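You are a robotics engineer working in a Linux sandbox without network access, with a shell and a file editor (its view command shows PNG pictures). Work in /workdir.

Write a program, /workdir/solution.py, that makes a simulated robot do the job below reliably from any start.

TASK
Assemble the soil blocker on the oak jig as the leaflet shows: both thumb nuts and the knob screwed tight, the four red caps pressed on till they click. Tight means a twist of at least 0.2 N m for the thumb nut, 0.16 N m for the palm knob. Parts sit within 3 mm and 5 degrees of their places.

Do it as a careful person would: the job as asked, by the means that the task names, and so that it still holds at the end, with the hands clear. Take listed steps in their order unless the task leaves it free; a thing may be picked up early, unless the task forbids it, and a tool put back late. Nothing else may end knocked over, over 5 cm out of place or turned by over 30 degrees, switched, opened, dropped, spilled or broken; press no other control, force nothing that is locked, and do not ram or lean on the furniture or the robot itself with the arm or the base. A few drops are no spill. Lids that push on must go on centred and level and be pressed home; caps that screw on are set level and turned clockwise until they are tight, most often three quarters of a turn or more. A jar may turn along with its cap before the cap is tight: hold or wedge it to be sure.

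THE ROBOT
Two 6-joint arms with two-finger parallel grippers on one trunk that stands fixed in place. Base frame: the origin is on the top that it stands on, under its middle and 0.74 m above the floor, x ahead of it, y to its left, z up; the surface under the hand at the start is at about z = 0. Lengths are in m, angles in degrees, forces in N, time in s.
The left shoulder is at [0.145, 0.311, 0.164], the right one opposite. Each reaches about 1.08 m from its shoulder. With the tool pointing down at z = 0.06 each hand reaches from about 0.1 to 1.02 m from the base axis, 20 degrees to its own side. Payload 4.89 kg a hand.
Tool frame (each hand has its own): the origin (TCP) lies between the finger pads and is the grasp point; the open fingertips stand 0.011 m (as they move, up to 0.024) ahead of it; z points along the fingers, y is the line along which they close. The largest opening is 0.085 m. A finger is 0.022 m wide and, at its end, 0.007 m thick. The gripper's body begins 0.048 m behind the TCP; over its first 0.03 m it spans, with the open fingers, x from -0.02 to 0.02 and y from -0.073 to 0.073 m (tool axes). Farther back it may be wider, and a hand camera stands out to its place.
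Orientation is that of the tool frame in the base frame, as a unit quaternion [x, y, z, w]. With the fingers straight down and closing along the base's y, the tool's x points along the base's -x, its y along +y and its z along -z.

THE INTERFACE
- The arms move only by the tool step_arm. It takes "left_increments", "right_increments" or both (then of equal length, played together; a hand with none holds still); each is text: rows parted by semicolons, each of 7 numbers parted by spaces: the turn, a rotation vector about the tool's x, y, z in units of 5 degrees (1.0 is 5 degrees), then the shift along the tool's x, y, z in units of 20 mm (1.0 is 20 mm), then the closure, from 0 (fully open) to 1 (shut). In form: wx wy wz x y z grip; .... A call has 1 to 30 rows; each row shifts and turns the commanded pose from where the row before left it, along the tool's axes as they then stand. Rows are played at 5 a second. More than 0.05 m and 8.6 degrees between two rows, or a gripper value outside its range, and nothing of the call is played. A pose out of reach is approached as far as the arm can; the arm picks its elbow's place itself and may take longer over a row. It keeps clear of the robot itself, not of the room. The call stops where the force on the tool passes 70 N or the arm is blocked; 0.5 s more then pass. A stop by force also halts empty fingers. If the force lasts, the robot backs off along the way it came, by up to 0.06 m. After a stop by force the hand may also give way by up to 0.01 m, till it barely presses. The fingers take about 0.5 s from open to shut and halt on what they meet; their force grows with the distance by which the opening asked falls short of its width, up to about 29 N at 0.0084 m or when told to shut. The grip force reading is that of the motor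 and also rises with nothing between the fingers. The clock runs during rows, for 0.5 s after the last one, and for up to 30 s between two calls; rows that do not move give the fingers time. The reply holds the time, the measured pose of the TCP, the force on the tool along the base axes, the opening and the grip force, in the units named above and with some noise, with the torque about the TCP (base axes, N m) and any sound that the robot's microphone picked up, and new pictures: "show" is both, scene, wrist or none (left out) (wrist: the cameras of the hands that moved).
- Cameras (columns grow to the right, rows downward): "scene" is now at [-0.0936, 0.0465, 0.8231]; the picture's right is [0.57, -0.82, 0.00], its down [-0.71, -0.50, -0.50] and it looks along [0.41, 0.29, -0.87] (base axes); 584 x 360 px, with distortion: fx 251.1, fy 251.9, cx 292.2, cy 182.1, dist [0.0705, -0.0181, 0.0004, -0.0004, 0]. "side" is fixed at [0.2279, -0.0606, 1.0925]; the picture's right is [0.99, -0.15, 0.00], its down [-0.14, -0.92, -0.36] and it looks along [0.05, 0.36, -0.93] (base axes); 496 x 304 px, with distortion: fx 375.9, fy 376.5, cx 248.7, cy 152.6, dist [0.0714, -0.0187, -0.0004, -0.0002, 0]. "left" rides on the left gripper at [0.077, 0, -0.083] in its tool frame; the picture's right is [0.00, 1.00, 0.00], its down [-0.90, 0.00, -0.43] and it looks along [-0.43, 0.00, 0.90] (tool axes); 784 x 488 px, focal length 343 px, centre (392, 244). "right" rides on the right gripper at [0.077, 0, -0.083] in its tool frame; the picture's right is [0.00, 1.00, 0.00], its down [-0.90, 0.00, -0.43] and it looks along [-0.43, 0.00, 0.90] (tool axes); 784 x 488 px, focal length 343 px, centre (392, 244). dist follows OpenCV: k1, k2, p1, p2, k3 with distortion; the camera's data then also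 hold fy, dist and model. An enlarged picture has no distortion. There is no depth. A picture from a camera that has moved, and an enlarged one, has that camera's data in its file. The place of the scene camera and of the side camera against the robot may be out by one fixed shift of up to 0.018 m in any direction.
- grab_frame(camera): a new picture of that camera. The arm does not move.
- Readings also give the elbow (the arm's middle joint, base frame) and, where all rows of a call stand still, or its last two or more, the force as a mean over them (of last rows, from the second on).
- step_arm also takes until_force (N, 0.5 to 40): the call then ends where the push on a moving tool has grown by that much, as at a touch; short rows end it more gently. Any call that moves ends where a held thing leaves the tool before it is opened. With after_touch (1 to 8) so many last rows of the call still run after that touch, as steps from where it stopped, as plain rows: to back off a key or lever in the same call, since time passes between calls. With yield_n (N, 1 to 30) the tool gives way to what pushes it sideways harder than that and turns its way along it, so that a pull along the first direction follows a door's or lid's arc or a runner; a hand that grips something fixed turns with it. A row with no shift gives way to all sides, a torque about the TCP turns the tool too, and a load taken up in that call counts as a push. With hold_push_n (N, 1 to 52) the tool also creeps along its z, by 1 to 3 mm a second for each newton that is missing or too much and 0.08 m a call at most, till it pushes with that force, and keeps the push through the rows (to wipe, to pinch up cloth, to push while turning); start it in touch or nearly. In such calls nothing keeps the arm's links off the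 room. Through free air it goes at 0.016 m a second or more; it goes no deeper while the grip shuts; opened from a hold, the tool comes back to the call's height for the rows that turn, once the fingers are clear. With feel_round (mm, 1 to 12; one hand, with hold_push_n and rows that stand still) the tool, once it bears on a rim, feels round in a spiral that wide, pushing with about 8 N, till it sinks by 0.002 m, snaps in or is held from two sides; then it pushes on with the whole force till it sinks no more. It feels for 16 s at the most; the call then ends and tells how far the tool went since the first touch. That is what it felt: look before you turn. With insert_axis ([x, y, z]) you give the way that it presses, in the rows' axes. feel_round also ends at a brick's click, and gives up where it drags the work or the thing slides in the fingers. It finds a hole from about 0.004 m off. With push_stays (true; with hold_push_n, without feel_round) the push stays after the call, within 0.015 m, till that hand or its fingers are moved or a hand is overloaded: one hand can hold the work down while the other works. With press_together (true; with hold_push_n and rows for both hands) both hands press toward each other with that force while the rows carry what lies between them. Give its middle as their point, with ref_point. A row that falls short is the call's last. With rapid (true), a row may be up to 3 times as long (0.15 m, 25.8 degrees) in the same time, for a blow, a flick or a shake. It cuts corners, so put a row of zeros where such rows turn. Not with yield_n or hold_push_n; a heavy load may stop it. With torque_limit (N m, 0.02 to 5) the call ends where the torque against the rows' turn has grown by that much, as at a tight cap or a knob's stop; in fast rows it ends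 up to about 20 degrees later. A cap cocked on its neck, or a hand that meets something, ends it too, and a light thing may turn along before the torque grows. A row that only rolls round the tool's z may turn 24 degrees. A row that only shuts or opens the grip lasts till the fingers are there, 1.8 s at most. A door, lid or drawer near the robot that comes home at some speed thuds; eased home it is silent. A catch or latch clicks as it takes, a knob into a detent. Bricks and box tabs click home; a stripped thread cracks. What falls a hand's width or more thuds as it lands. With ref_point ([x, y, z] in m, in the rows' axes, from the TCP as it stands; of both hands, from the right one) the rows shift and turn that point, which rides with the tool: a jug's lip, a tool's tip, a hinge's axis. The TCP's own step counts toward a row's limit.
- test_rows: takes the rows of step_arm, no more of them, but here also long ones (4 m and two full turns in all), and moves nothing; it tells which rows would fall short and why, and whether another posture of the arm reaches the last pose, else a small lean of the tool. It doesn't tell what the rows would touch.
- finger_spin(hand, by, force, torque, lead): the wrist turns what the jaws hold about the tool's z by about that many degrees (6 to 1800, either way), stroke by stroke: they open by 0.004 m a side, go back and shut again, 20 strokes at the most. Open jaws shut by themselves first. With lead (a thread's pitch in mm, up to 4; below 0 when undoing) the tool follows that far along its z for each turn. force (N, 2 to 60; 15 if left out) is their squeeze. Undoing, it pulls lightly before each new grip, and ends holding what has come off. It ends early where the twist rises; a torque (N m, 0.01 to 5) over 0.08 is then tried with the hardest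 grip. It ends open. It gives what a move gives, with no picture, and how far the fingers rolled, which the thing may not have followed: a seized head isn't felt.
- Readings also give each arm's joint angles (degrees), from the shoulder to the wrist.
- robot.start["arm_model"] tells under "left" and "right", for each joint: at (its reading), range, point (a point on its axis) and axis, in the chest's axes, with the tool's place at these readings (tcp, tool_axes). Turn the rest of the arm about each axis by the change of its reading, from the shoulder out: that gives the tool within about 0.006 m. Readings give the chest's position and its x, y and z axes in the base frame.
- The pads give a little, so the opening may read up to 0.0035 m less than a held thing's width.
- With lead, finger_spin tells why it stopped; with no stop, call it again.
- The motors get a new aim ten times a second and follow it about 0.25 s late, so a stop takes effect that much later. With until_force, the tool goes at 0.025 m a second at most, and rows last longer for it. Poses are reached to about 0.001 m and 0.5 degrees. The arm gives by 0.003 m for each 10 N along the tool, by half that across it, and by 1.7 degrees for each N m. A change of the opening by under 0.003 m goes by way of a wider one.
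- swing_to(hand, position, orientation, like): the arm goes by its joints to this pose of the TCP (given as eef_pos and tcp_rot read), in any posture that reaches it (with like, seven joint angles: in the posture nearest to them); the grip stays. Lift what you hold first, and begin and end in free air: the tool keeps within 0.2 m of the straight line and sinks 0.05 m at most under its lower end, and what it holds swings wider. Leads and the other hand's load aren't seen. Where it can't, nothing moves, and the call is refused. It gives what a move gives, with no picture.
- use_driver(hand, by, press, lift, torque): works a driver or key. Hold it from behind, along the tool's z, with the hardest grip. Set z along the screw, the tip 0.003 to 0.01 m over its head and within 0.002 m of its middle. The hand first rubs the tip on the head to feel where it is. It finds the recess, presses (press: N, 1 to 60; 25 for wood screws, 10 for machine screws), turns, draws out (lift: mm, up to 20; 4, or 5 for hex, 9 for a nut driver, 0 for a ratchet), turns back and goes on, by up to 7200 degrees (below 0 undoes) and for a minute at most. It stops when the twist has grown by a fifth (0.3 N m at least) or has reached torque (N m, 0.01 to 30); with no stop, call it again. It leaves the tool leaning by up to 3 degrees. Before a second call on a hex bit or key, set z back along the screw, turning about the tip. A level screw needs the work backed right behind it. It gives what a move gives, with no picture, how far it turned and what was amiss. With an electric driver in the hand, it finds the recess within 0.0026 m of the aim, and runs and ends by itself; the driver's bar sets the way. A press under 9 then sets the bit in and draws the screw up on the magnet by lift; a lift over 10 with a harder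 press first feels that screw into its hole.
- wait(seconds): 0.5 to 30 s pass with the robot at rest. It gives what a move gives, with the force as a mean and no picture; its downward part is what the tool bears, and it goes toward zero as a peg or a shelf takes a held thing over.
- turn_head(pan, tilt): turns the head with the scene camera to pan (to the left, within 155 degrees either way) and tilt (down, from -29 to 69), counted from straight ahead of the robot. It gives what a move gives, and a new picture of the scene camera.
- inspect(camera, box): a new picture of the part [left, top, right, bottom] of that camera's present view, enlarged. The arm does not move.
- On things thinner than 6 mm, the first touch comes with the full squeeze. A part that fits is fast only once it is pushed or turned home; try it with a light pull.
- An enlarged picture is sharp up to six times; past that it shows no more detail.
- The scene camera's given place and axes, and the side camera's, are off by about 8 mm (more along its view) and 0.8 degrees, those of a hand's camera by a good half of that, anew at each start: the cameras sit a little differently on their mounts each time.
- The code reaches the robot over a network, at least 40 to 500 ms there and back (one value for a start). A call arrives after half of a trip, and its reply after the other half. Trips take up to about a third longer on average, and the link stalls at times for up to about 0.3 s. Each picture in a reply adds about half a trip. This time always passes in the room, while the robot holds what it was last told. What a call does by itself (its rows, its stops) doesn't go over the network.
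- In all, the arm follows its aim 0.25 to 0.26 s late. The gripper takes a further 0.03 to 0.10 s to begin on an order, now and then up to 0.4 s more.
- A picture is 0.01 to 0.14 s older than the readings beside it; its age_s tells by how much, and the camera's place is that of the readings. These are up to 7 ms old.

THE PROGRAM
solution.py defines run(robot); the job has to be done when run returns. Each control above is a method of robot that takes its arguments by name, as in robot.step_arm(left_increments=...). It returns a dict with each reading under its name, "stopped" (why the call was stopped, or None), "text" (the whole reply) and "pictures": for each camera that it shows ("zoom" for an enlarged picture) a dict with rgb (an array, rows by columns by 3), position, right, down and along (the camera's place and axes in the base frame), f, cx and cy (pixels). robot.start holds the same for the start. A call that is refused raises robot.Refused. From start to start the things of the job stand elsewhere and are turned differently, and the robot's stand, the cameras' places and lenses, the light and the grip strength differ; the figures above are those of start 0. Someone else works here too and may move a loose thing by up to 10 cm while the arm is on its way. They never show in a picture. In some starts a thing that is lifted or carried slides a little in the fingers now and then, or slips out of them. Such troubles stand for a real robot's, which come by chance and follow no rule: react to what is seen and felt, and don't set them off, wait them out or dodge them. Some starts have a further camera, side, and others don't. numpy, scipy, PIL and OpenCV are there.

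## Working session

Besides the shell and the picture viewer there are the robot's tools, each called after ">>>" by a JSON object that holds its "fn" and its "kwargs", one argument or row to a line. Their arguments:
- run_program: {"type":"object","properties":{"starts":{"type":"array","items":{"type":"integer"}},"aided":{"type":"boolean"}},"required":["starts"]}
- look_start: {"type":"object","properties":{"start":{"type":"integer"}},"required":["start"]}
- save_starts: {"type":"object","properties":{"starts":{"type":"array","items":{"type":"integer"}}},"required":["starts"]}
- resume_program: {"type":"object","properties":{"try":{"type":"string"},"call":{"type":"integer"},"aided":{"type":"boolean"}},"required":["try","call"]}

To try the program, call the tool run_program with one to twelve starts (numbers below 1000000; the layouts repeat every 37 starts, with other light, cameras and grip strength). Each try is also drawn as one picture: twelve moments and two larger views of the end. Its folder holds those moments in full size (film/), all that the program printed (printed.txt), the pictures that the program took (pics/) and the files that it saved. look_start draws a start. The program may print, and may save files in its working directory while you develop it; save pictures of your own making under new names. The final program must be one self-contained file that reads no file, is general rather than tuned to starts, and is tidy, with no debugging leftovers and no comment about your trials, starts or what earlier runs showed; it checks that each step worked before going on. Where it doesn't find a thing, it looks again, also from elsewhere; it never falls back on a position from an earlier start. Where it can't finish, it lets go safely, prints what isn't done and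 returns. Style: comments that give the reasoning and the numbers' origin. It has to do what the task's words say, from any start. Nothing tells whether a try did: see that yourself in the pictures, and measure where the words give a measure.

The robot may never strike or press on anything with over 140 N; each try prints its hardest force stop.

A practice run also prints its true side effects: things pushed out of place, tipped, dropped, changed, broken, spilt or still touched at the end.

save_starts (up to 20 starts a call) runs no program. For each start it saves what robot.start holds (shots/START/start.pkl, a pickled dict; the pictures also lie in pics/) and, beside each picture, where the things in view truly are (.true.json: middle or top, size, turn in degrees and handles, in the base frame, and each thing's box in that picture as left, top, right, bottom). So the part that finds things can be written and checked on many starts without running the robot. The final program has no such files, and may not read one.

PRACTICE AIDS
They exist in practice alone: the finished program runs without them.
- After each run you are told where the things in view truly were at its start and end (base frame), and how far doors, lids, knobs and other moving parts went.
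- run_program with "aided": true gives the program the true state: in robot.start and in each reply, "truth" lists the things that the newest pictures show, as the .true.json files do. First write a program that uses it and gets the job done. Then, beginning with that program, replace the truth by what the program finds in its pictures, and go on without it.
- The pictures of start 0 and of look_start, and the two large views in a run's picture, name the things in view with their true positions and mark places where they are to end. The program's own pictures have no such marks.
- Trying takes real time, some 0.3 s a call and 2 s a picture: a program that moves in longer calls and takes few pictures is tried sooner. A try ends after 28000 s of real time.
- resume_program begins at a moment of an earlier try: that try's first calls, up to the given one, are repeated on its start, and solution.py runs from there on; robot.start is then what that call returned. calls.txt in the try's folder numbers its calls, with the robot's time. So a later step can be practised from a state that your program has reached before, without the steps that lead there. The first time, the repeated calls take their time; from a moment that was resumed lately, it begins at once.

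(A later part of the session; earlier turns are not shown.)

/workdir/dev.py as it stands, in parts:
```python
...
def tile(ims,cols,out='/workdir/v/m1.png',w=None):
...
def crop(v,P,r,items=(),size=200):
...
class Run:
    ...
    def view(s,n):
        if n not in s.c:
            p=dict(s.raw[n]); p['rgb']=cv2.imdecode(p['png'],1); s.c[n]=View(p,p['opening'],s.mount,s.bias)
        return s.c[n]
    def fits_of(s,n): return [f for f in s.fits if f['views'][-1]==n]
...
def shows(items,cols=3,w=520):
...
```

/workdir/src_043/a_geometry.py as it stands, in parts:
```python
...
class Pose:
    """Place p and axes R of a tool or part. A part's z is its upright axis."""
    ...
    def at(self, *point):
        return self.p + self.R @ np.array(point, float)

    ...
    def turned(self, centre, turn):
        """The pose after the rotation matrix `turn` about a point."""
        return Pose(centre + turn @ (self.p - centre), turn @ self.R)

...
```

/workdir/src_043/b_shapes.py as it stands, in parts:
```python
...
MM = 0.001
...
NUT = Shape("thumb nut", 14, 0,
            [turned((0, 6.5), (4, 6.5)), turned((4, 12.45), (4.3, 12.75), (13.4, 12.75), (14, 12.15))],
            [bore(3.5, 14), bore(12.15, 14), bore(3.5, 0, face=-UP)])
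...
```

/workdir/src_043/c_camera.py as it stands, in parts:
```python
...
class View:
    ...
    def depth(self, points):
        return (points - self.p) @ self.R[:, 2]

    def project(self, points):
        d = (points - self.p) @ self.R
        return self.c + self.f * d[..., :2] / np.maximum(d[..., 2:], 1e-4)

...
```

```bash
cd /workdir; cat lg.sh; cat trace.py; W=220 ./lg.sh 043_start9 240 330
```

```text
#!/bin/bash
# lg.sh RUN FROMCALL TOCALL
awk -v a=${2:-0} -v b=${3:-99999} '{match($0,/c[0-9]+\]/); c=substr($0,RSTART+1,RLENGTH-2)+0; if(c>=a&&c<=b) print}' /workdir/runs/$1/log.txt | sed -E 's/ stopped in row ([0-9]+) \(left hand\): the (force|torque).*/ \2@\1/; s/ +/ /g' | cut -c1-${W:-170}


# ======== development tracing (never part of the final program)
import pickle, time, sys, resource
np.set_printoptions(suppress=True, precision=1, linewidth=200)
_LOG = open('log.txt', 'w'); _S = {'t': 0, 'n': 0, 'views': [], 'truth': [], 'calls': 0}
def _log(*a):
    print(f"[{_S['t']:6.0f} c{_S['calls']}]", *a, file=_LOG, flush=True)
def _fmt(p): return f'{p.p*1000} y{np.degrees(p.yaw):.1f} t{p.tilt:.1f}'
_TN = {'mould': 'four-cell mould', 'cap': 'push cap', 'knob': 'palm knob', 'rod': 'ejector'}
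def _true(shape, pose):
    c = pose.at(*shape.middle); T = [t for t in _S['truth'] if t['name'] == _TN.get(shape.name, shape.name)]
    if not T: return ''
    t = min(T, key=lambda t: np.linalg.norm(np.array(t['centre']) - c))
    return f"true {np.array(t['centre'])*1000} foot {t['foot_top_z'][0]*1000:.0f} y{t['yaw']} t{t['tilt']}"
class _Robot:
    def __init__(s, r): s._r = r; s.start = r.start; s.Refused = r.Refused
    def __getattr__(s, name):
        f = getattr(s._r, name)
        def call(**k):
            _S['calls'] += 1
            r = f(**k); _S['t'] = r.get('time', _S['t'])
            if r.get('truth'): _S['truth'] = r['truth']
            extra = [l for l in r['text'].split('\n') if not l.startswith(('time', 'left', 'right', 'chest', 'head'))]
            if name == 'step_arm' and extra: _log('   step:', np.array(r['left_eef_pos'])*1000, r['left_contact_force'], r['left_width'], ' '.join(extra)[:100])
            if name == 'test_rows' and 'every row is in reach' not in r['text']: _log('   test:', r['text'][:150].replace('\n', ' '))
            return r
        return call
_view_init = View.__init__
def _vi(s, picture, opening, mount, bias):
    _view_init(s, picture, opening, mount, bias); s.n = _S['n']; _S['n'] += 1
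    d = {k: v for k, v in picture.items() if k != 'rgb'}; d['png'] = cv2.imencode('.png', s.rgb)[1]; d['opening'] = opening; d['mount'] = mount; d['bias'] = bias; d['t'] = _S['t']
    pickle.dump(d, _VF); _VF.flush()
_VF = open('views.pkl', 'wb'); _FF = open('fits.pkl', 'wb')
View.__init__ = _vi
_fit = fit
def fit(shape, pose, views, slack, reach=0.004, frame=None, among=()):
    p, q = _fit(shape, pose, views, slack, reach, frame, among)
    who = sys._getframe(1).f_code.co_name
    pickle.dump(dict(who=who, shape=shape.name, start=(pose.p, pose.R), end=(p.p, p.R), q=q, views=[v.n for v in views], slack=slack, frame=frame and (frame.p, frame.R), among=[(t.shape.name, t.pose.p, t.pose.R) for t in among], true=_true(shape, p)), _FF); _FF.flush()
    if who == 'fit_along': who = sys._getframe(2).f_code.co_name
    if who not in ('<listcomp>', 'spot', 'take_stock', 'gone', 'trial') and not (who == 'refit' and sys._getframe(2).f_code.co_name != 'still_held' or who == 'refit' and 'quality' in sys._getframe(2).f_locals):
        _log(f'  fit {who} {shape.name} v{views[-1].n} q{q:.2f} {_fmt(p)} d{(p.at(*shape.middle)-pose.at(*shape.middle))*1000}', _true(shape, p))
    return p, q
def _wrap(cls, name, after=None):
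    f = getattr(cls, name)
    def g(s, *a, **k):
        tag = ' '.join(x.shape.name if hasattr(x, 'shape') and hasattr(x.shape, 'name') else str(x) for x in a if isinstance(x, (Part, int)))
        _log(name, tag); t = time.process_time()
        try: r = f(s, *a, **k)
        except Exception as e:
            _log(' !', name, repr(e)); raise
        if after: _log('  ->', after(s, r, *a))
        return r
    setattr(cls, name, g)
def _stock(s, r, *a): return f'jig {_fmt(s.jig.pose)} ' + ' '.join(f'{p.shape.name}:{len(s.loose[p])}' for p in PARTS)
_wrap(Job, 'step'); _wrap(Job, 'take_stock', _stock); _wrap(Job, 'search', lambda s, r, p: [_fmt(t.pose) for t in s.loose[p]]); _wrap(Job, 'set_down'); _wrap(Job, 'examine', lambda s, r, p, t, l=None, e=(): f"{r} v{_S['n']-1} q{_S.get('q', 0):.2f} " + (f'lump {len(l)} {l.mean(0)*1000} ' if l is not None else '') + (f'mid {t.middle*1000} t{t.pose.tilt:.1f} ' + _true(p.shape, t.pose) if t.pose else '')); _wrap(Job, 'press_home')
_wrap(Job, 'pick', lambda s, r, p, t, g: f'{r} tool {angles(g.tool.R)} kind {g.kind} w {s.hand.width}')
_wrap(Job, 'insert', lambda s, r, p, g, seat: s.hand.load and f'tool {angles(s.hand.pose.R)} off {((s.hand.pose @ s.hand.load.pose).p - seat.p - p.thread*UP)*1000} click {s.hand.clicked}')
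_wrap(Job, 'strokes', lambda s, r, *a: r); _wrap(Job, 'tighten', lambda s, r, p, t: ' '.join(_S.pop('tw', [])) + _fmt(t.pose) + ' ' + _true(p.shape, t.pose))
_rec = recognise
def recognise(*a):
    p, q = _rec(*a); _S['q'] = q
    pickle.dump(dict(who='recognise', shape=a[0].shape.name, start=(p.p, p.R), end=(p.p, p.R), q=q + 1, views=[v.n for v in a[2]]), _FF); _FF.flush()
    return p, q
_ci = Job.close_in
def _ciw(s, part, thing, grip):
    _log(f'  grip {angles(grip.tool.R)} {grip.kind} open {grip.opening:.3f} cpu {time.process_time():.0f} rss {resource.getrusage(0).ru_maxrss // 1024}'); return _ci(s, part, thing, grip)
Job.close_in = _ciw
_sh = Job.still_held
def _shw(s, part, grip):
    r = _sh(s, part, grip); L = s.hand.load.pose
    _log('  held', r, 'slid', (L.at(*grip.spot) - grip.held.at(*grip.spot)) @ grip.held.R * 1000, 'turn', np.degrees(turn_between(grip.held.R, L.R) @ grip.held.R)); return r
Job.still_held = _shw
_play = Hand.play
def _pl(s, path, still=0, **o):
    r = _play(s, path, still, **o)
    if sys._getframe(1).f_code.co_name == 'settle':
        L = sys._getframe(1).f_locals; _S.setdefault('settle', []).append(f"{L['miss'][0]*1000:.1f},{L['miss'][1]*1000:.1f},{np.degrees(L['twist']):.2f}")
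    elif _S.get('settle'): _log('   settle', ' '.join(_S.pop('settle')))
    if sys._getframe(1).f_code.co_name == 'tighten':
        L = sys._getframe(1).f_locals; tw = s.moment[2] + np.cross(s.pose.p - L['centre'], s.force)[2]
        if path[-1][1] == 1: _S.setdefault('tw', []).append(f"{tw:.2f}" + ('!' if s.stopped else '')); _S['f'] = s.width
        elif _S.get('tw'):
            T = _S.pop('tw')
            if len(T) > 1 or len(L['peaks']) % 8 == 2: _log(f"   stroke {len(L['peaks'])-1}", *T, f"f {_S['f']} open {tw:.2f} c {L['centre']*1000}")
    return r
Hand.play = _pl
def _state(s):
    h = s.hand; T = lambda D: [[(t.pose.p, t.pose.R) for t in D[p]] for p in PARTS]
    return dict(jig=(s.jig.pose.p, s.jig.pose.R), loose=T(s.loose), fitted=T(s.fitted), done=[s.done[p] for p in PARTS], spare=s.spare and (s.spare.p, s.spare.R), stands=[(t.shape.name, t.pose.p, t.pose.R) for t in s.stands], backdrop=(0, s.backdrop.wood, np.packbits(s.backdrop.plain)), last_seen=s.last_seen,
                mount=h.mount, bias=h.bias, aim=(h.aim.p, h.aim.R), closure=h.closure, calls=_S['calls'], width=h.width, pose=(h.pose.p, h.pose.R))
_SF = open('states.pkl', 'wb'); _step = Job.step
def _st(s, part, k):
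    pickle.dump(_state(s), _SF); _SF.flush()
    if globals().get('STOP') == (part.shape.name, k): raise Setback.__base__('stop here')
    return _step(s, part, k)
Job.step = _st
def _restore(s):
    import base64
    d = pickle.loads(base64.b64decode(RESUME)); h = s.hand
    s.jig, s.spare, s.last_seen = Thing(JIG, Pose(*d['jig'])), d['spare'] and Pose(*d['spare']), d['last_seen']
    s.stands = [Thing({x.name: x for x in (TRAY, RACK, TRESTLE)}[n], Pose(p, R)) for n, p, R in d['stands']]
    b = s.backdrop = Backdrop.__new__(Backdrop); b.height, b.wood = d['backdrop'][:2]; b.plain = np.unpackbits(d['backdrop'][2])[:SPACE[0] * SPACE[1]].reshape(SPACE[:2])
    for i, p in enumerate(PARTS):
        s.loose[p] = [Thing(p.shape, Pose(*q)) for q in d['loose'][i]]; s.fitted[p] = [Thing(p.shape, Pose(*q)) for q in d['fitted'][i]]; s.done[p] = d['done'][i]
    h.mount, h.bias, h.aim, h.closure, h.width, h.pose = d['mount'], d['bias'], Pose(*d['aim']), d['closure'], d['width'], Pose(*d['pose']); _S['calls'] = d['calls']
_hinit = Hand.__init__
def _hi(s, robot):
    if 'left_eef_pos' in robot.start: return _hinit(s, robot)
    s.robot, s.load, s.clicked, s.stopped = robot, None, False, None
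Hand.__init__ = _hi
_run = run
def run(robot):
    if globals().get('RESUME'): Job.survey = _restore
    try: _run(_Robot(robot))
    except Exception:
        import traceback; _log('CRASH', traceback.format_exc()); print('CRASH')
    _log('end', 'cpu', time.process_time())
[ 359 c244] settle -0.9,-0.2,0.03 -0.8,-1.0,0.19 -1.0,-0.4,0.03
[ 364 c247] step: [264.4 418.5 130.1] [-0.6, 0.5, 1.6] 0.0237 force@12
[ 364 c247] settle -1.2,-0.9,0.03
[ 364 c247] -> tool [90. 0.3 0.5] off [0.3 0.4 0.6] click False
[ 373 c253] fit measure guide bar v47 q0.95 [263.9 469.9 105.3] y90.0 t0.0 d[-0.3 0.5 0.3] true [264. 470. 110.] foot 105 y-90.0 t0
[ 373 c253] step thumb nut 0
[ 373 c254] fit measure mould v48 q0.91 [263.9 469.3 19.8] y-89.9 t0.0 d[ 0. 0.3 -0.2] true [264. 469. 73.] foot 20 y-90.0 t0
[ 373 c256] grip [-0. 0. 45.] (0, 45, 0, 0.005) open 0.040 cpu 142 rss 310
[ 384 c261] fit close_in thumb nut v49 q0.97 [190.2 110. 8.3] y0.5 t0.0 d[-0.1 -0. 0. ] true [189. 174. 15.] foot 8 y92.0 t0
[ 384 c261] pick thumb nut
[ 388 c264] settle 1.3,-0.1,0.09
[ 391 c267] fit refit thumb nut v50 q0.96 [190.7 109.2 38. ] y0.3 t0.1 d[-0.3 -0. 0. ] true [189. 174. 15.] foot 8 y92.0 t0
[ 391 c267] held True slid [-0.3 -0. 0. ] turn [-0. 0. 0.]
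[ 391 c267] -> True tool [ 0.4 -0. 45. ] kind (0, 45, 0, 0.005) w 0.0262
[ 391 c267] insert thumb nut
[ 401 c272] fit refit thumb nut v51 q0.96 [263.2 589.3 148. ] y0.0 t0.0 d[-0.2 -0. 0. ] true [189. 174. 15.] foot 8 y92.0 t0
[ 401 c272] held True slid [-0.2 -0. 0. ] turn [-0. 0. 0.]
[ 414 c284] step: [272.2 589.9 153.3] [-0.3, -0.9, 0.8] 0.0262 force@6
[ 414 c284] settle 1.6,0.5,-0.04 -0.6,0.1,-0.09 1.0,-0.3,-0.04 -0.2,-1.0,-0.04 -0.2,-1.0,-0.04 0.5,0.5,-0.04 -0.5,0.8,-0.04 -0.5,0.3,-0.04 -0.2,-0.5,-0.09 -0.2,0.9,-0.04
[ 416 c286] fit refit thumb nut v52 q0.93 [264.1 589.8 133.1] y0.1 t0.0 d[-0.2 -0. 0. ] true [189. 174. 15.] foot 8 y92.0 t0
[ 416 c286] held True slid [-0.2 -0. 0. ] turn [-0. 0. 0.1]
[ 428 c298] step: [273.7 590.6 153.8] [1.6, 0.4, 1.1] 0.0262 force@5
[ 428 c298] settle 1.0,0.5,-0.09 0.5,0.1,-0.09 1.0,-1.1,-0.09 0.5,0.3,-0.13 0.0,1.1,-0.09 -0.3,0.6,-0.09 -0.3,0.4,-0.09 -0.8,-0.9,-0.13 -0.6,0.3,-0.09 0.6,0.6,-0.13
[ 430 c300] fit refit thumb nut v53 q0.93 [264.8 590.7 135.5] y0.6 t0.0 d[-0.2 -0.1 0. ] true [189. 174. 15.] foot 8 y92.0 t0
[ 430 c300] held True slid [-0.2 -0.1 0. ] turn [-0. 0. 0.6]
[ 435 c305] step: [273.3 588.9 152.3] [0.1, -0.2, -0.5] 0.0262 force@6
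[ 435 c305] settle 1.1,-0.8,-0.09 1.0,-0.9,-0.09 0.5,0.3,-0.14
[ 437 c307] fit refit thumb nut v54 q0.89 [265.3 588.9 134.4] y-0.5 t0.0 d[-0.3 -0. 0. ] true [189. 174. 15.] foot 8 y92.0 t0
[ 437 c307] held True slid [-0.3 -0. 0. ] turn [-0. 0. 0.]
[ 444 c314] step: [271.8 589.8 153.8] [-0.4, 0.0, 0.4] 0.0262 force@4
[ 444 c314] settle 1.3,-0.8,-0.09 0.5,0.3,-0.09 0.9,-0.7,-0.09 0.4,-0.2,-0.09 -0.1,0.8,-0.09
[ 445 c316] fit refit thumb nut v55 q0.92 [262.8 589.6 135. ] y0.2 t0.0 d[-0.2 -0. 0. ] true [189. 174. 15.] foot 8 y92.0 t0
[ 445 c316] held True slid [-0.2 -0. 0. ] turn [-0. 0. 0.2]
[ 452 c322] step: [272.5 590.2 153.3] [0.5, -0.5, 0.5] 0.0262 force@5
[ 452 c322] settle 0.2,0.7,-0.20 0.1,0.5,-0.20 0.5,-0.6,-0.20 0.7,-0.6,-0.20
[ 454 c324] fit refit thumb nut v56 q0.89 [263.9 589.8 134.3] y0.1 t0.0 d[-0.3 -0. 0. ] true [189. 174. 15.] foot 8 y92.0 t0
[ 454 c324] held True slid [-0.3 -0. 0. ] turn [-0. 0. 0.1]
[ 457 c327] step: [272.2 588.7 153.4] [-0.2, 0.5, -0.3] 0.0262 force@4
[ 457 c327] settle 0.9,0.4,-0.12
[ 459 c329] fit refit thumb nut v57 q0.89 [263.1 588.4 134.9] y0.6 t0.0 d[-0.2 -0. 0. ] true [189. 174. 15.] foot 8 y92.0 t0
[ 459 c329] held True slid [-0.2 -0. 0. ] turn [-0. 0. 0.6]
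```

```bash
cd /workdir; cat dev.py; ls runs/043_start9 runs/043_start9/film
```

```text
import glob,pickle,json,time,os,sys
for _f in sorted(glob.glob('/workdir/src/*.py')):
    exec(compile(open(_f).read(),_f,'exec'))
np.set_printoptions(suppress=True,precision=2,linewidth=170)
def truth(s):
    T={}
    for f in glob.glob(f'/workdir/shots/{s}/pics/*.true.json'):
        for t in json.load(open(f))['things']: T[(t['name'],tuple(t['centre']))]=t
    return list(T.values())
def tile(ims,cols,out='/workdir/v/m1.png',w=None):
    ims=[np.clip(i,0,255).astype(np.uint8) for i in ims]
    ims=[np.dstack([i]*3) if i.ndim==2 else i for i in ims]
    if w: ims=[cv2.resize(i,(w,i.shape[0]*w//i.shape[1]),interpolation=cv2.INTER_AREA) for i in ims]
    H=max(i.shape[0] for i in ims);W=max(i.shape[1] for i in ims)
    M=np.zeros((-(-len(ims)//cols)*H,cols*W,3),np.uint8)
    for k,i in enumerate(ims):
        r,c=divmod(k,cols);M[r*H:r*H+i.shape[0],c*W:c*W+i.shape[1]]=i
    cv2.imwrite(out,M[...,::-1])
M0=np.r_[np.radians([0.435,-0.09,-0.28]),np.array([3.75,-0.67,3.27])/1000]
def draw(v,items,k=2,fingers_too=False):
    im=cv2.resize(v.rgb,None,fx=k,fy=k,interpolation=cv2.INTER_CUBIC)
    def dots(P,col):
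        for q in v.project(P):
            if abs(q).max()<5000: cv2.circle(im,tuple(np.round(((q+.5)*k-.5)*8).astype(int)),12*k,col,-1,cv2.LINE_AA,3)
    for shape,pose in items:
        P=pose.carry(shape.edges_from(pose.inv().carry(v.p))[0]); dots(P[v.shows(P)],(0,255,255))
    if fingers_too:
        for f in v.fingers:
            q=v.project(v.tool.carry(f.hull.points)); q=q[abs(q).max(1)<1e4]
            if len(q)>2: cv2.polylines(im,[cv2.convexHull((q*k).astype(np.int32))],True,(255,0,255),k)
    return im
def fmt(p): return f'{p.p*1000} yaw {np.degrees(p.yaw):.1f} tilt {p.tilt:.1f}'
def load(run): return pickle.load(open(f'/workdir/runs/{run}/D.pkl','rb'))
def survey(s):
    D=load(f'009_start{s}'); m=pickle.load(open(f'/workdir/runs/009_start{s}/mount.pkl','rb'))
    m=m[0] if isinstance(m,tuple) else m
    return [View(p,0.085,m,np.zeros(3)) for p in D]
def crop(v,P,r,items=(),size=200):
    c=v.project(P); k=size/(2*r*v.f/v.depth(P))
    M=np.array([[k,0,size/2-k*c[0]],[0,k,size/2-k*c[1]]])
    im=cv2.warpAffine(v.rgb,M,(size,size),flags=cv2.INTER_CUBIC)
    for shape,pose in items:
        Q=pose.carry(shape.edges_from(pose.inv().carry(v.p))[0]); Q=Q[v.shows(Q)]
        for q in v.project(Q)@M[:,:2].T+M[:,2]:
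            if abs(q).max()<4000: cv2.circle(im,tuple(np.round(q*8).astype(int)),7,(0,255,255),-1,cv2.LINE_AA,3)
    return im
def stream(path):
    out=[]
    with open(path,'rb') as f:
        while True:
            try: out.append(pickle.load(f))
            except (EOFError,pickle.UnpicklingError): return out
SHAPES={s.name:s for s in (JIG,MOULD,EJECTOR,ROD,GUIDE_BAR,PRESS_BAR,NUT,SPRING,CAP,KNOB)}
class Run:
    def __init__(s,name):
        d=f'/workdir/runs/{name}'; s.dir=d
        s.raw=stream(d+'/views.pkl'); s.fits=stream(d+'/fits.pkl'); s.mount=s.raw[-1]['mount']; s.bias=s.raw[-1].get('bias',np.array([0,0,stream(d+'/states.pkl')[0].get('bench',0)])); s.c={}
    def view(s,n):
        if n not in s.c:
            p=dict(s.raw[n]); p['rgb']=cv2.imdecode(p['png'],1); s.c[n]=View(p,p['opening'],s.mount,s.bias)
        return s.c[n]
    def fits_of(s,n): return [f for f in s.fits if f['views'][-1]==n]
    def show(s,ns,cols=2,w=None,k=1):
        ims=[]
        for n in ns:
            F=s.fits_of(n); f=max(F,key=lambda f:np.nan_to_num(f['q'])) if F else None
            im=draw(s.view(n),[(SHAPES[f['shape']],Pose(*f['end']))] if f else [],k=k)
            cv2.putText(im,f"v{n} {f['who'] if f else ''} {f['q'] if f else 0:.2f}",(5,20),0,0.6,(255,255,0),2); ims.append(im)
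        tile(ims,cols,w=w)
class FakeHand:
    def reaches(s,*a): return True
def job_at(run,call=None):
    S=stream(f'/workdir/runs/{run}'+'/states.pkl')
    d=S[-1] if call is None else [s for s in S if s['calls']==call][0]
    s=Job.__new__(Job); s.hand=FakeHand()
    s.bench=d.get('bench',0); s.jig, s.spare, s.last_seen = Thing(JIG, Pose(*d['jig'])), d['spare'], d['last_seen']
    s.loose={p:[Thing(p.shape, Pose(*q)) for q in d['loose'][i]] for i,p in enumerate(PARTS)}
    s.fitted={p:[Thing(p.shape, Pose(*q)) for q in d['fitted'][i]] for i,p in enumerate(PARTS)}
    for t in s.things()[1:]: t.pose=t.pose.shifted(-s.bench*UP)
    s.done={p:d['done'][i] for i,p in enumerate(PARTS)}
    s.stands=[]; s.failed=[]
    if isinstance(s.spare,tuple): s.spare=Pose(*s.spare)
    if call!=S[0]['calls']:
        j0=job_at(run,S[0]['calls']); s.stands=j0.stands
    else: s.place_stands()
    return s
def _old_heading(tool):
    x,y,_=tool.at(0,0,-0.242)-ARM_BASE
    return np.degrees(np.arctan2(y, x) + np.arcsin(0.134 / max(np.hypot(x, y), 0.134)))
def best_fit(R,n):
    F=[f for f in R.fits if n in f['views'] and f['who']=='recognise'] or R.fits_of(n)
    return max(F,key=lambda f:np.nan_to_num(f['q'])) if F else None
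def shows(items,cols=3,w=520):
    ims=[]
    for run,ns in items:
        R=Run(run)
        for n in ns:
            f=best_fit(R,n); im=draw(R.view(n),[(SHAPES[f['shape']],Pose(*f['end']))] if f else [],k=1)
            cv2.putText(im,f"{run[-7:]} v{n} {f['who'] if f else ''} {f['q']%1.00001 if f else 0:.2f}",(5,25),0,0.9,(255,255,0),2); ims.append(im)
    tile(ims,cols,w=w)
runs/043_start9:
calls.txt
film
film.png
fits.pkl
log.txt
pics
printed.txt
solution.py
states.pkl
views.pkl

runs/043_start9/film:
00_0s.png
01_78s.png
02_131s.png
03_209s.png
04_325s.png
05_497s.png
06_682s.png
07_889s.png
08_1099s.png
09_1358s.png
10_1674s.png
11_1962s.png
```

```bash
cd /workdir; W=220 ./lg.sh 043_start9 330 425; python -c "
from dev import *
shows([('043_start9',[49,50,51,52,55,59])],cols=3,w=520)"
```

```text
[ 470 c339] step: [275.1 591.5 153.8] [0.4, 0.5, 0.4] 0.0257 force@5
[ 470 c339] settle -0.5,0.4,-0.11 -0.3,-0.5,-0.16 -0.3,-0.6,-0.16 0.5,0.3,-0.16 1.1,0.6,-0.16 -0.1,1.0,-0.16 0.4,-0.2,-0.16 0.9,1.0,-0.16
[ 471 c341] fit refit thumb nut v58 q0.92 [266. 591.1 135.8] y-0.3 t0.0 d[ 0.3 -0.1 0. ] true [189. 174. 15.] foot 8 y92.0 t0
[ 471 c341] held True slid [ 0.3 -0.1 0. ] turn [-0. 0. 0.3]
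[ 483 c353] step: [271.9 588.9 152.7] [0.1, 0.7, -0.5] 0.0257 force@6
[ 483 c353] settle 1.2,0.7,0.21 0.6,-0.4,0.25 0.1,-1.6,0.21 -0.6,0.4,0.21 0.7,-0.3,0.21 0.1,1.3,0.21 0.2,1.2,0.21 0.2,1.0,0.21 -0.7,-0.8,0.25 0.2,-0.7,0.21
[ 485 c355] fit refit thumb nut v59 q0.93 [262.1 587.7 135.6] y-0.4 t0.0 d[ 0.2 -0.1 0. ] true [189. 174. 15.] foot 8 y92.0 t0
[ 485 c355] held True slid [ 0.2 -0.1 0. ] turn [0. 0. 0.1]
[ 492 c361] step: [274.7 588. 153.4] [0.4, -0.6, 0.9] 0.0257 force@4
[ 492 c361] settle 1.6,0.8,-0.12 1.1,-0.3,-0.27 0.7,-0.7,-0.12 1.1,-0.5,-0.27
[ 493 c363] fit refit thumb nut v60 q0.96 [266.6 587.8 134.2] y-0.1 t0.0 d[ 0.2 -0.1 0. ] true [189. 174. 15.] foot 8 y92.0 t0
[ 493 c363] held True slid [ 0.2 -0.1 0. ] turn [ 0. 0. -0.1]
[ 506 c375] step: [272.3 590.5 153.3] [0.8, -0.7, 0.8] 0.0257 force@5
[ 506 c375] settle 0.6,-0.5,0.10 -0.0,0.6,-0.05 0.1,0.5,-0.05 0.5,0.7,-0.05 1.6,0.2,-0.05 -0.3,-0.7,-0.05 1.2,-0.2,-0.05 1.1,-0.3,-0.05 -0.7,0.2,-0.05 0.2,0.6,-0.05
[ 507 c376] ! insert Setback('it does not go onto its seat')
[ 507 c376] ! step Setback('it does not go onto its seat')
[ 507 c376] set_down thumb nut
[ 517 c380] step: [537.4 502.5 28.6] [0.1, 0.2, 1.2] 0.0257 force@18
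[ 520 c382] examine thumb nut
[ 535 c394] -> True v63 q0.90 mid [531.9 508.8 6.7] t0.0 true [189. 174. 15.] foot 8 y92.0 t0
[ 535 c394] step thumb nut 0
[ 544 c398] fit measure mould v64 q0.86 [264.2 469.6 19.8] y-90.0 t0.0 d[ 0.3 0.2 -0.2] true [264. 470. 73.] foot 20 y-90.0 t0
[ 544 c400] grip [-45. -0. 45.] (0, 45, 0, 0.005) open 0.040 cpu 154 rss 310
[ 553 c404] fit close_in thumb nut v65 q0.99 [532.2 508.9 -0.3] y-0.2 t0.0 d[ 0.3 0. -0. ] true [189. 174. 15.] foot 8 y92.0 t0
[ 553 c404] pick thumb nut
[ 559 c408] settle 2.6,-0.6,0.00 1.1,-0.7,0.00
[ 562 c410] ! pick Dropped()
[ 562 c410] ! step Dropped()
[ 565 c412] step thumb nut 0
[ 571 c416] fit measure mould v66 q0.91 [263.9 469.6 19.7] y-89.9 t0.0 d[-0.2 -0. -0.3] true [264. 470. 73.] foot 20 y-90.0 t0
[ 571 c416] search thumb nut
```

View /workdir/v/m1.png

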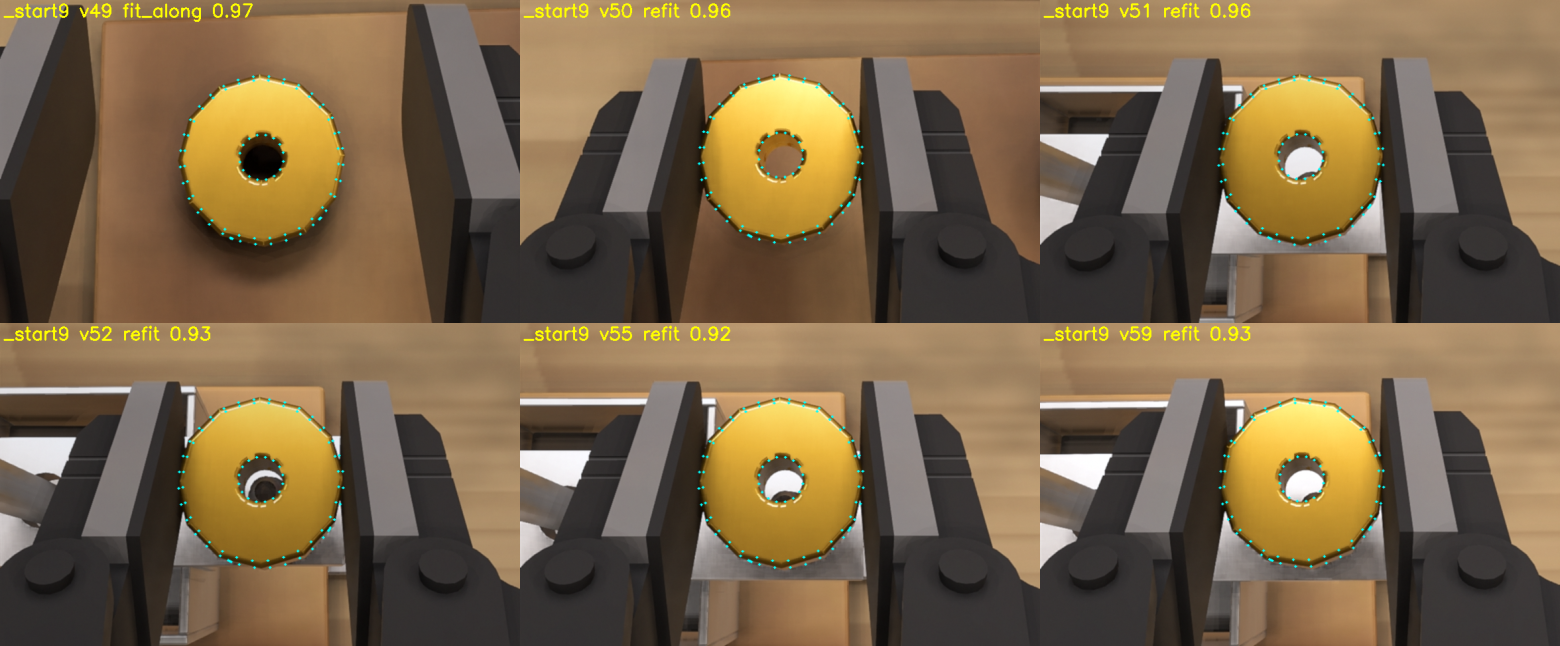

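```bash
cd /workdir; for r in runs/043_start*; do echo $r; awk '/pick thumb nut/{p=1} /strokes thumb nut/{p=0} p' $r/log.txt | grep -E "step:|-> True tool|-> tool|Dropped" | sed -E 's/ stopped in row ([0-9]+) \(left hand\): the (force|torque).*/ \2@\1/; s/ +/ /g' | cut -c1-130 | head -14; done
```

```text
runs/043_start10
[ 340 c197] -> True tool [ 0.5 -0. 45. ] kind (0, 45, 0, 0.005) w 0.0243
[ 364 c212] step: [273.3 590.6 148.4] [0.5, 0.1, 1.1] 0.0243 force@7
[ 364 c212] -> tool [ 0.5 0.1 45.1] off [0.4 0.1 0.3] click False
[ 700 c379] -> True tool [-0.1 -0. 45. ] kind (0, 45, 0, 0.005) w 0.0239
[ 716 c390] step: [265.8 342.1 150.8] [0.8, -0.1, -0.4] 0.0239 force@6
[ 733 c404] step: [266.1 342.3 147.6] [-0.2, 0.2, -0.6] 0.0239 force@8
[ 733 c404] -> tool [-60.4 0.1 45.1] off [ 0. -0.3 0.1] click False
runs/043_start11
[ 359 c209] -> True tool [ 0.1 -0. 45. ] kind (0, 45, 0, 0.005) w 0.0259
[ 381 c223] step: [270.3 590.9 147.5] [-0.4, 0.9, -0.1] 0.0259 force@7
[ 381 c223] -> tool [ 0.3 -0. 45.2] off [-0.2 -0.4 -0.3] click False
[ 950 c546] -> True tool [ 0.1 0. 45. ] kind (0, 45, 0, 0.005) w 0.0261
[ 964 c555] step: [270.7 347.8 151.6] [0.8, 1.3, -0.8] 0.0261 force@5
[ 980 c568] step: [270.8 347.8 148.6] [-0.7, 0.6, 0.2] 0.0261 force@8
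[ 980 c568] -> tool [-10.2 0. 45. ] off [ 0. -0.3 0.5] click False
runs/043_start13
[ 364 c223] -> True tool [ 0.3 0. 45. ] kind (0, 45, 0, 0.005) w 0.026
[ 386 c237] step: [273.6 589.6 148. ] [0.2, 0.2, -0.3] 0.026 force@8
[ 386 c237] -> tool [-0.1 -0.1 45. ] off [-0.3 -0.3 -0.2] click False
[ 939 c556] -> True tool [ 0. 0. 45.] kind (0, 45, 0, 0.005) w 0.026
[ 951 c563] step: [265.3 342.4 146.2] [0.1, -0.4, 0.2] 0.026 force@8
[ 951 c563] -> tool [-60. 0.2 45.3] off [-0.5 0.3 -0.3] click False
runs/043_start14
[ 387 c221] -> True tool [-0. 0. 45.] kind (0, 45, 0, 0.005) w 0.0252
[ 402 c229] step: [270.8 590.6 153.2] [0.6, -0.4, -0.5] 0.0239 force@4
[ 407 c233] step: [270.9 590. 149.6] [-1.1, 0.1, -0.4] 0.0239 force@7
[ 407 c233] -> tool [-0.1 -0.1 44.9] off [ 0.6 -0.4 1.7] click False
[ 794 c427] -> True tool [-0.5 0. 45. ] kind (0, 45, 0, 0.005) w 0.0241
[ 810 c437] step: [268.1 349. 150.5] [2.7, -0.4, -1.4] 0.0241 force@7
[ 810 c437] -> tool [-9.9 -0. 45.4] off [ 0.8 -0.5 1.4] click False
runs/043_start17
[ 322 c205] -> True tool [-0.3 -0. 45. ] kind (0, 45, 0, 0.005) w 0.0259
[ 345 c221] step: [270. 590.9 146.8] [0.2, -0.3, -0.2] 0.0259 force@9
[ 345 c221] -> tool [-0.1 0.3 45.1] off [-0.2 0.4 -0.1] click False
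[ 722 c424] -> True tool [ 0.2 -0. 45. ] kind (0, 45, 0, 0.005) w 0.0259
[ 733 c430] step: [270.2 350. 148.5] [0.4, 0.3, -0.5] 0.0259 force@7
[ 733 c430] -> tool [-0.1 0.1 45. ] off [0.2 0.4 0.6] click False
runs/043_start6
[ 307 c188] -> True tool [ 0.4 -0. 45. ] kind (0, 45, 0, 0.005) w 0.0254
[ 330 c205] step: [272.9 591. 147.9] [0.1, -0.1, 0.3] 0.0254 force@7
[ 330 c205] -> tool [-0.1 -0.4 45. ] off [ 0. -0. 0.4] click False
[ 703 c410] -> True tool [ 0.1 -0. 45. ] kind (0, 45, 0, 0.005) w 0.0258
[ 716 c417] step: [271.1 350.3 149.3] [0.3, 0.6, -0.8] 0.0258 force@8
[ 716 c417] -> tool [-0.3 0. 45. ] off [ 0.9 -0.1 0.8] click False
runs/043_start7
[ 313 c193] -> True tool [-0.7 0. 45. ] kind (0, 45, 0, 0.005) w 0.0257
[ 331 c203] step: [271.4 590.9 147.4] [0.1, 0.1, -0.2] 0.0257 force@8
[ 331 c203] -> tool [ 0.6 0. 45. ] off [-0. 0.2 -0. ] click False
[ 694 c392] -> True tool [-0.6 -0. 45. ] kind (0, 45, 0, 0.005) w 0.0258
[ 708 c400] step: [271.3 350.8 147.5] [-0.2, -0.8, 0.9] 0.0252 force@8
[ 708 c400] -> tool [-0.6 -0. 45.2] off [ 0.1 -0.2 0.1] click False
runs/043_start9
[ 391 c267] -> True tool [ 0.4 -0. 45. ] kind (0, 45, 0, 0.005) w 0.0262
[ 414 c284] step: [272.2 589.9 153.3] [-0.3, -0.9, 0.8] 0.0262 force@6
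[ 428 c298] step: [273.7 590.6 153.8] [1.6, 0.4, 1.1] 0.0262 force@5
[ 435 c305] step: [273.3 588.9 152.3] [0.1, -0.2, -0.5] 0.0262 force@6
[ 444 c314] step: [271.8 589.8 153.8] [-0.4, 0.0, 0.4] 0.0262 force@4
[ 452 c322] step: [272.5 590.2 153.3] [0.5, -0.5, 0.5] 0.0262 force@5
[ 457 c327] step: [272.2 588.7 153.4] [-0.2, 0.5, -0.3] 0.0262 force@4
[ 470 c339] step: [275.1 591.5 153.8] [0.4, 0.5, 0.4] 0.0257 force@5
[ 483 c353] step: [271.9 588.9 152.7] [0.1, 0.7, -0.5] 0.0257 force@6
[ 492 c361] step: [274.7 588. 153.4] [0.4, -0.6, 0.9] 0.0257 force@4
[ 506 c375] step: [272.3 590.5 153.3] [0.8, -0.7, 0.8] 0.0257 force@5
[ 517 c380] step: [537.4 502.5 28.6] [0.1, 0.2, 1.2] 0.0257 force@18
[ 562 c410] ! pick Dropped()
[ 562 c410] ! step Dropped()
```

```bash
cd /workdir; sed -n 400,414p runs/043_start9/calls.txt | cut -c1-400; grep -n "c409\|c410\|c669\|c670" runs/043_start9/log.txt | cut -c1-300
```

```text
400 545.5 s test_rows
401 547.3 s step_arm
402 547.8 s test_rows
403 553.3 s step_arm
404 553.4 s inspect
405 555.1 s step_arm
406 556.1 s step_arm
407 557.1 s step_arm
408 559.0 s step_arm
409 560.2 s step_arm
410 562.0 s step_arm
411 563.0 s step_arm
412 564.7 s step_arm
413 564.8 s test_rows
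414 565.2 s test_rows
193:[   562 c410]  ! pick Dropped()
194:[   562 c410]  ! step Dropped()
239:[  1017 c670]  ! pick Dropped()
240:[  1017 c670]  ! step Dropped()
```

```bash
cd /workdir; W=200 ./lg.sh 043_start9 412 480; W=200 ./lg.sh 043_start9 660 740; cat runs/043_start9/printed.txt | tail -20
```

```text
[ 565 c412] step thumb nut 0
[ 571 c416] fit measure mould v66 q0.91 [263.9 469.6 19.7] y-89.9 t0.0 d[-0.2 -0. -0.3] true [264. 470. 73.] foot 20 y-90.0 t0
[ 571 c416] search thumb nut
[ 593 c432] take_stock 
[ 593 c432] -> jig [262.5 470.4 0. ] y90.1 t0.0 mould:0 ejector:0 guide bar:0 thumb nut:2 spring:4 press bar:1 cap:4 knob:1
[ 593 c432] examine thumb nut
[ 610 c444] -> True v73 q0.91 mid [533.2 508.3 6.9] t0.0 true [189. 174. 15.] foot 8 y92.0 t0
[ 610 c444] -> ['[533.2 508.3 -0.1] y2.8 t0.0', '[188.5 173.7 8.3] y0.1 t0.0']
[ 610 c446] grip [45. 0. 45.] (0, 45, 0, 0.005) open 0.040 cpu 164 rss 310
[ 620 c450] fit close_in thumb nut v74 q0.99 [533.2 508.5 -0.1] y3.4 t0.1 d[-0. 0.2 -0. ] true [189. 174. 15.] foot 8 y92.0 t0
[ 620 c450] pick thumb nut
[ 626 c454] settle -1.3,-0.7,0.22 -0.8,-0.5,0.22
[ 629 c457] fit refit thumb nut v75 q0.92 [530.7 507.8 30.8] y46.0 t0.2 d[-0.8 -1. 0. ] true [189. 174. 15.] foot 8 y92.0 t0
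[ 629 c457] held True slid [-1.3 -0.1 0. ] turn [-0. 0. 0.]
[ 629 c457] -> True tool [45.6 -0. 45.1] kind (0, 45, 0, 0.005) w 0.0239
[ 629 c457] insert thumb nut
[ 634 c462] fit refit thumb nut v76 q0.92 [264.3 591.4 150.6] y9.8 t0.0 d[-1.2 -0.2 0. ] true [189. 174. 15.] foot 8 y92.0 t0
[ 634 c462] held True slid [-1.2 -0. 0. ] turn [ 0. 0. -0.1]
[ 641 c467] step: [274.5 591.7 150.2] [1.0, 0.3, -0.2] 0.0239 force@5
[ 641 c467] settle -1.5,0.2,0.09 -1.2,0.2,0.09 -1.2,0.3,0.09
[ 642 c469] fit refit thumb nut v77 q0.91 [263.3 590. 134.6] y9.9 t0.1 d[-1.2 -0.2 0. ] true [189. 174. 15.] foot 8 y92.0 t0
[ 642 c469] held True slid [-1.2 -0. 0. ] turn [-0. 0. -0.1]
[ 652 c478] step: [275.1 591.1 146.8] [0.3, 0.7, 0.4] 0.0239 force@8
[ 652 c478] settle -0.4,0.5,0.04 -1.4,0.0,0.04 -0.3,-0.7,0.04 1.0,-0.8,0.04 -0.0,-1.4,0.04 -0.7,0.7,0.04 0.3,1.0,0.04
[ 652 c478] -> tool [10. -0.3 45.1] off [-0.2 -0.7 -0.6] click False
[ 1007 c663] fit close_in thumb nut v80 q0.99 [188.4 173.8 8.3] y0.6 t0.0 d[-0.1 0.1 0. ] true [189. 174. 15.] foot 8 y92.0 t0
[ 1007 c663] pick thumb nut
[ 1014 c668] settle -0.4,1.1,0.19 -1.2,0.5,0.19 -0.9,-0.0,0.19
[ 1017 c670] ! pick Dropped()
[ 1017 c670] ! step Dropped()
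[ 1019 c672] step thumb nut 1
[ 1026 c676] fit measure mould v81 q0.86 [262.3 470.6 19.7] y-90.5 t0.0 d[ 0. -0.4 -0.3] true [263. 471. 73.] foot 20 y-91.0 t0
[ 1026 c676] search thumb nut
[ 1048 c692] take_stock 
[ 1048 c692] -> jig [262.5 470.4 0. ] y90.1 t0.0 mould:0 ejector:0 guide bar:0 thumb nut:1 spring:4 press bar:1 cap:4 knob:1
[ 1048 c692] examine thumb nut
[ 1066 c704] -> True v88 q0.97 mid [188.3 175.7 15.2] t0.0 true [188. 176. 15.] foot 8 y91.0 t0
[ 1066 c704] -> ['[188.3 175.7 8.2] y1.4 t0.0']
[ 1066 c707] grip [ 0. 0. 45.] (0, 45, 0, 0.005) open 0.040 cpu 184 rss 310
[ 1077 c711] fit close_in thumb nut v89 q0.99 [188.5 175.8 8.2] y1.7 t0.0 d[0.2 0. 0. ] true [188. 176. 15.] foot 8 y91.0 t0
[ 1077 c711] pick thumb nut
[ 1083 c716] settle -1.5,-1.1,0.22 -1.6,-1.1,0.22 -0.9,0.3,0.22
[ 1086 c719] fit refit thumb nut v90 q0.96 [187.3 175.2 39.6] y0.1 t0.3 d[-0.3 0. 0. ] true [188. 175. 47.] foot 40 y91.0 t1
[ 1086 c719] held True slid [-0.3 0. 0. ] turn [-0. 0. 0.]
[ 1086 c719] -> True tool [ 0.3 -0. 45. ] kind (0, 45, 0, 0.005) w 0.0259
[ 1086 c719] insert thumb nut
[ 1093 c724] fit refit thumb nut v91 q0.95 [263.3 349.9 150.9] y-19.6 t0.0 d[-0.1 0.1 -0. ] true [263. 350. 158.] foot 151 y71.0 t1
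[ 1093 c724] held True slid [-0.2 0.1 -0. ] turn [-0. 0. 0.3]
[ 1105 c734] step: [270.6 346.9 150.5] [0.0, 1.1, -1.3] 0.0259 force@6
[ 1105 c734] settle -1.2,-0.6,0.11 -1.3,-0.6,0.11 -0.4,-0.1,0.11 -0.5,-0.1,0.11 -0.5,-0.1,0.11 0.4,0.6,0.11 0.9,-0.8,0.11 0.7,-0.7,0.11
[ 1106 c736] fit refit thumb nut v92 q0.93 [261. 349.8 136. ] y-20.4 t0.1 d[-0.2 0.1 0. ] true [261. 350. 143.] foot 136 y71.0 t1
[ 1106 c736] held True slid [-0.2 0. -0. ] turn [-0. 0. 0.1]
[ 1112 c740] step: [270.5 347.4 147.4] [-0.2, 0.7, -0.8] 0.0259 force@8
[ 1112 c740] settle -0.7,0.3,-0.12 0.6,-0.4,-0.17
[ 1112 c740] -> tool [-20. 0.1 45.1] off [ 0.4 0.1 -0.2] click False
thumb nut 1: it does not go onto its seat
thumb nut 1: it slipped from the fingers
thumb nut 2: it slipped from the fingers
```

```bash
cd /workdir; cat > t47.py <<'EOF'
from dev import *
R=Run('043_start9')
ims=[]
stud=np.array([0.2639,0.5893,0.125])
for n in list(range(51,61))+[76,77]:
    v=R.view(n); f=max(R.fits_of(n),key=lambda f:np.nan_to_num(f['q'])); p=Pose(*f['end'])
    P=p.at(0,0,0.007); size=380; r=0.007
    im=crop(v,P,r,[(NUT,p)],size)
    c=v.project(P); k=size/(2*r*v.f/v.depth(P))
    for rad,z in ((2,0),(3,-2)):
        Q=stud+turned((z,rad))*MM
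        for q in (v.project(Q)-c)*k+size/2: cv2.circle(im,tuple(np.round(q).astype(int)),1,(255,0,0),-1)
    cv2.putText(im,f'v{n} {p.p*1000}',(5,20),0,0.55,(0,0,255),2)
    ims.append(im)
tile(ims,4)
EOF
python t47.py
```

```text
(no output)
```

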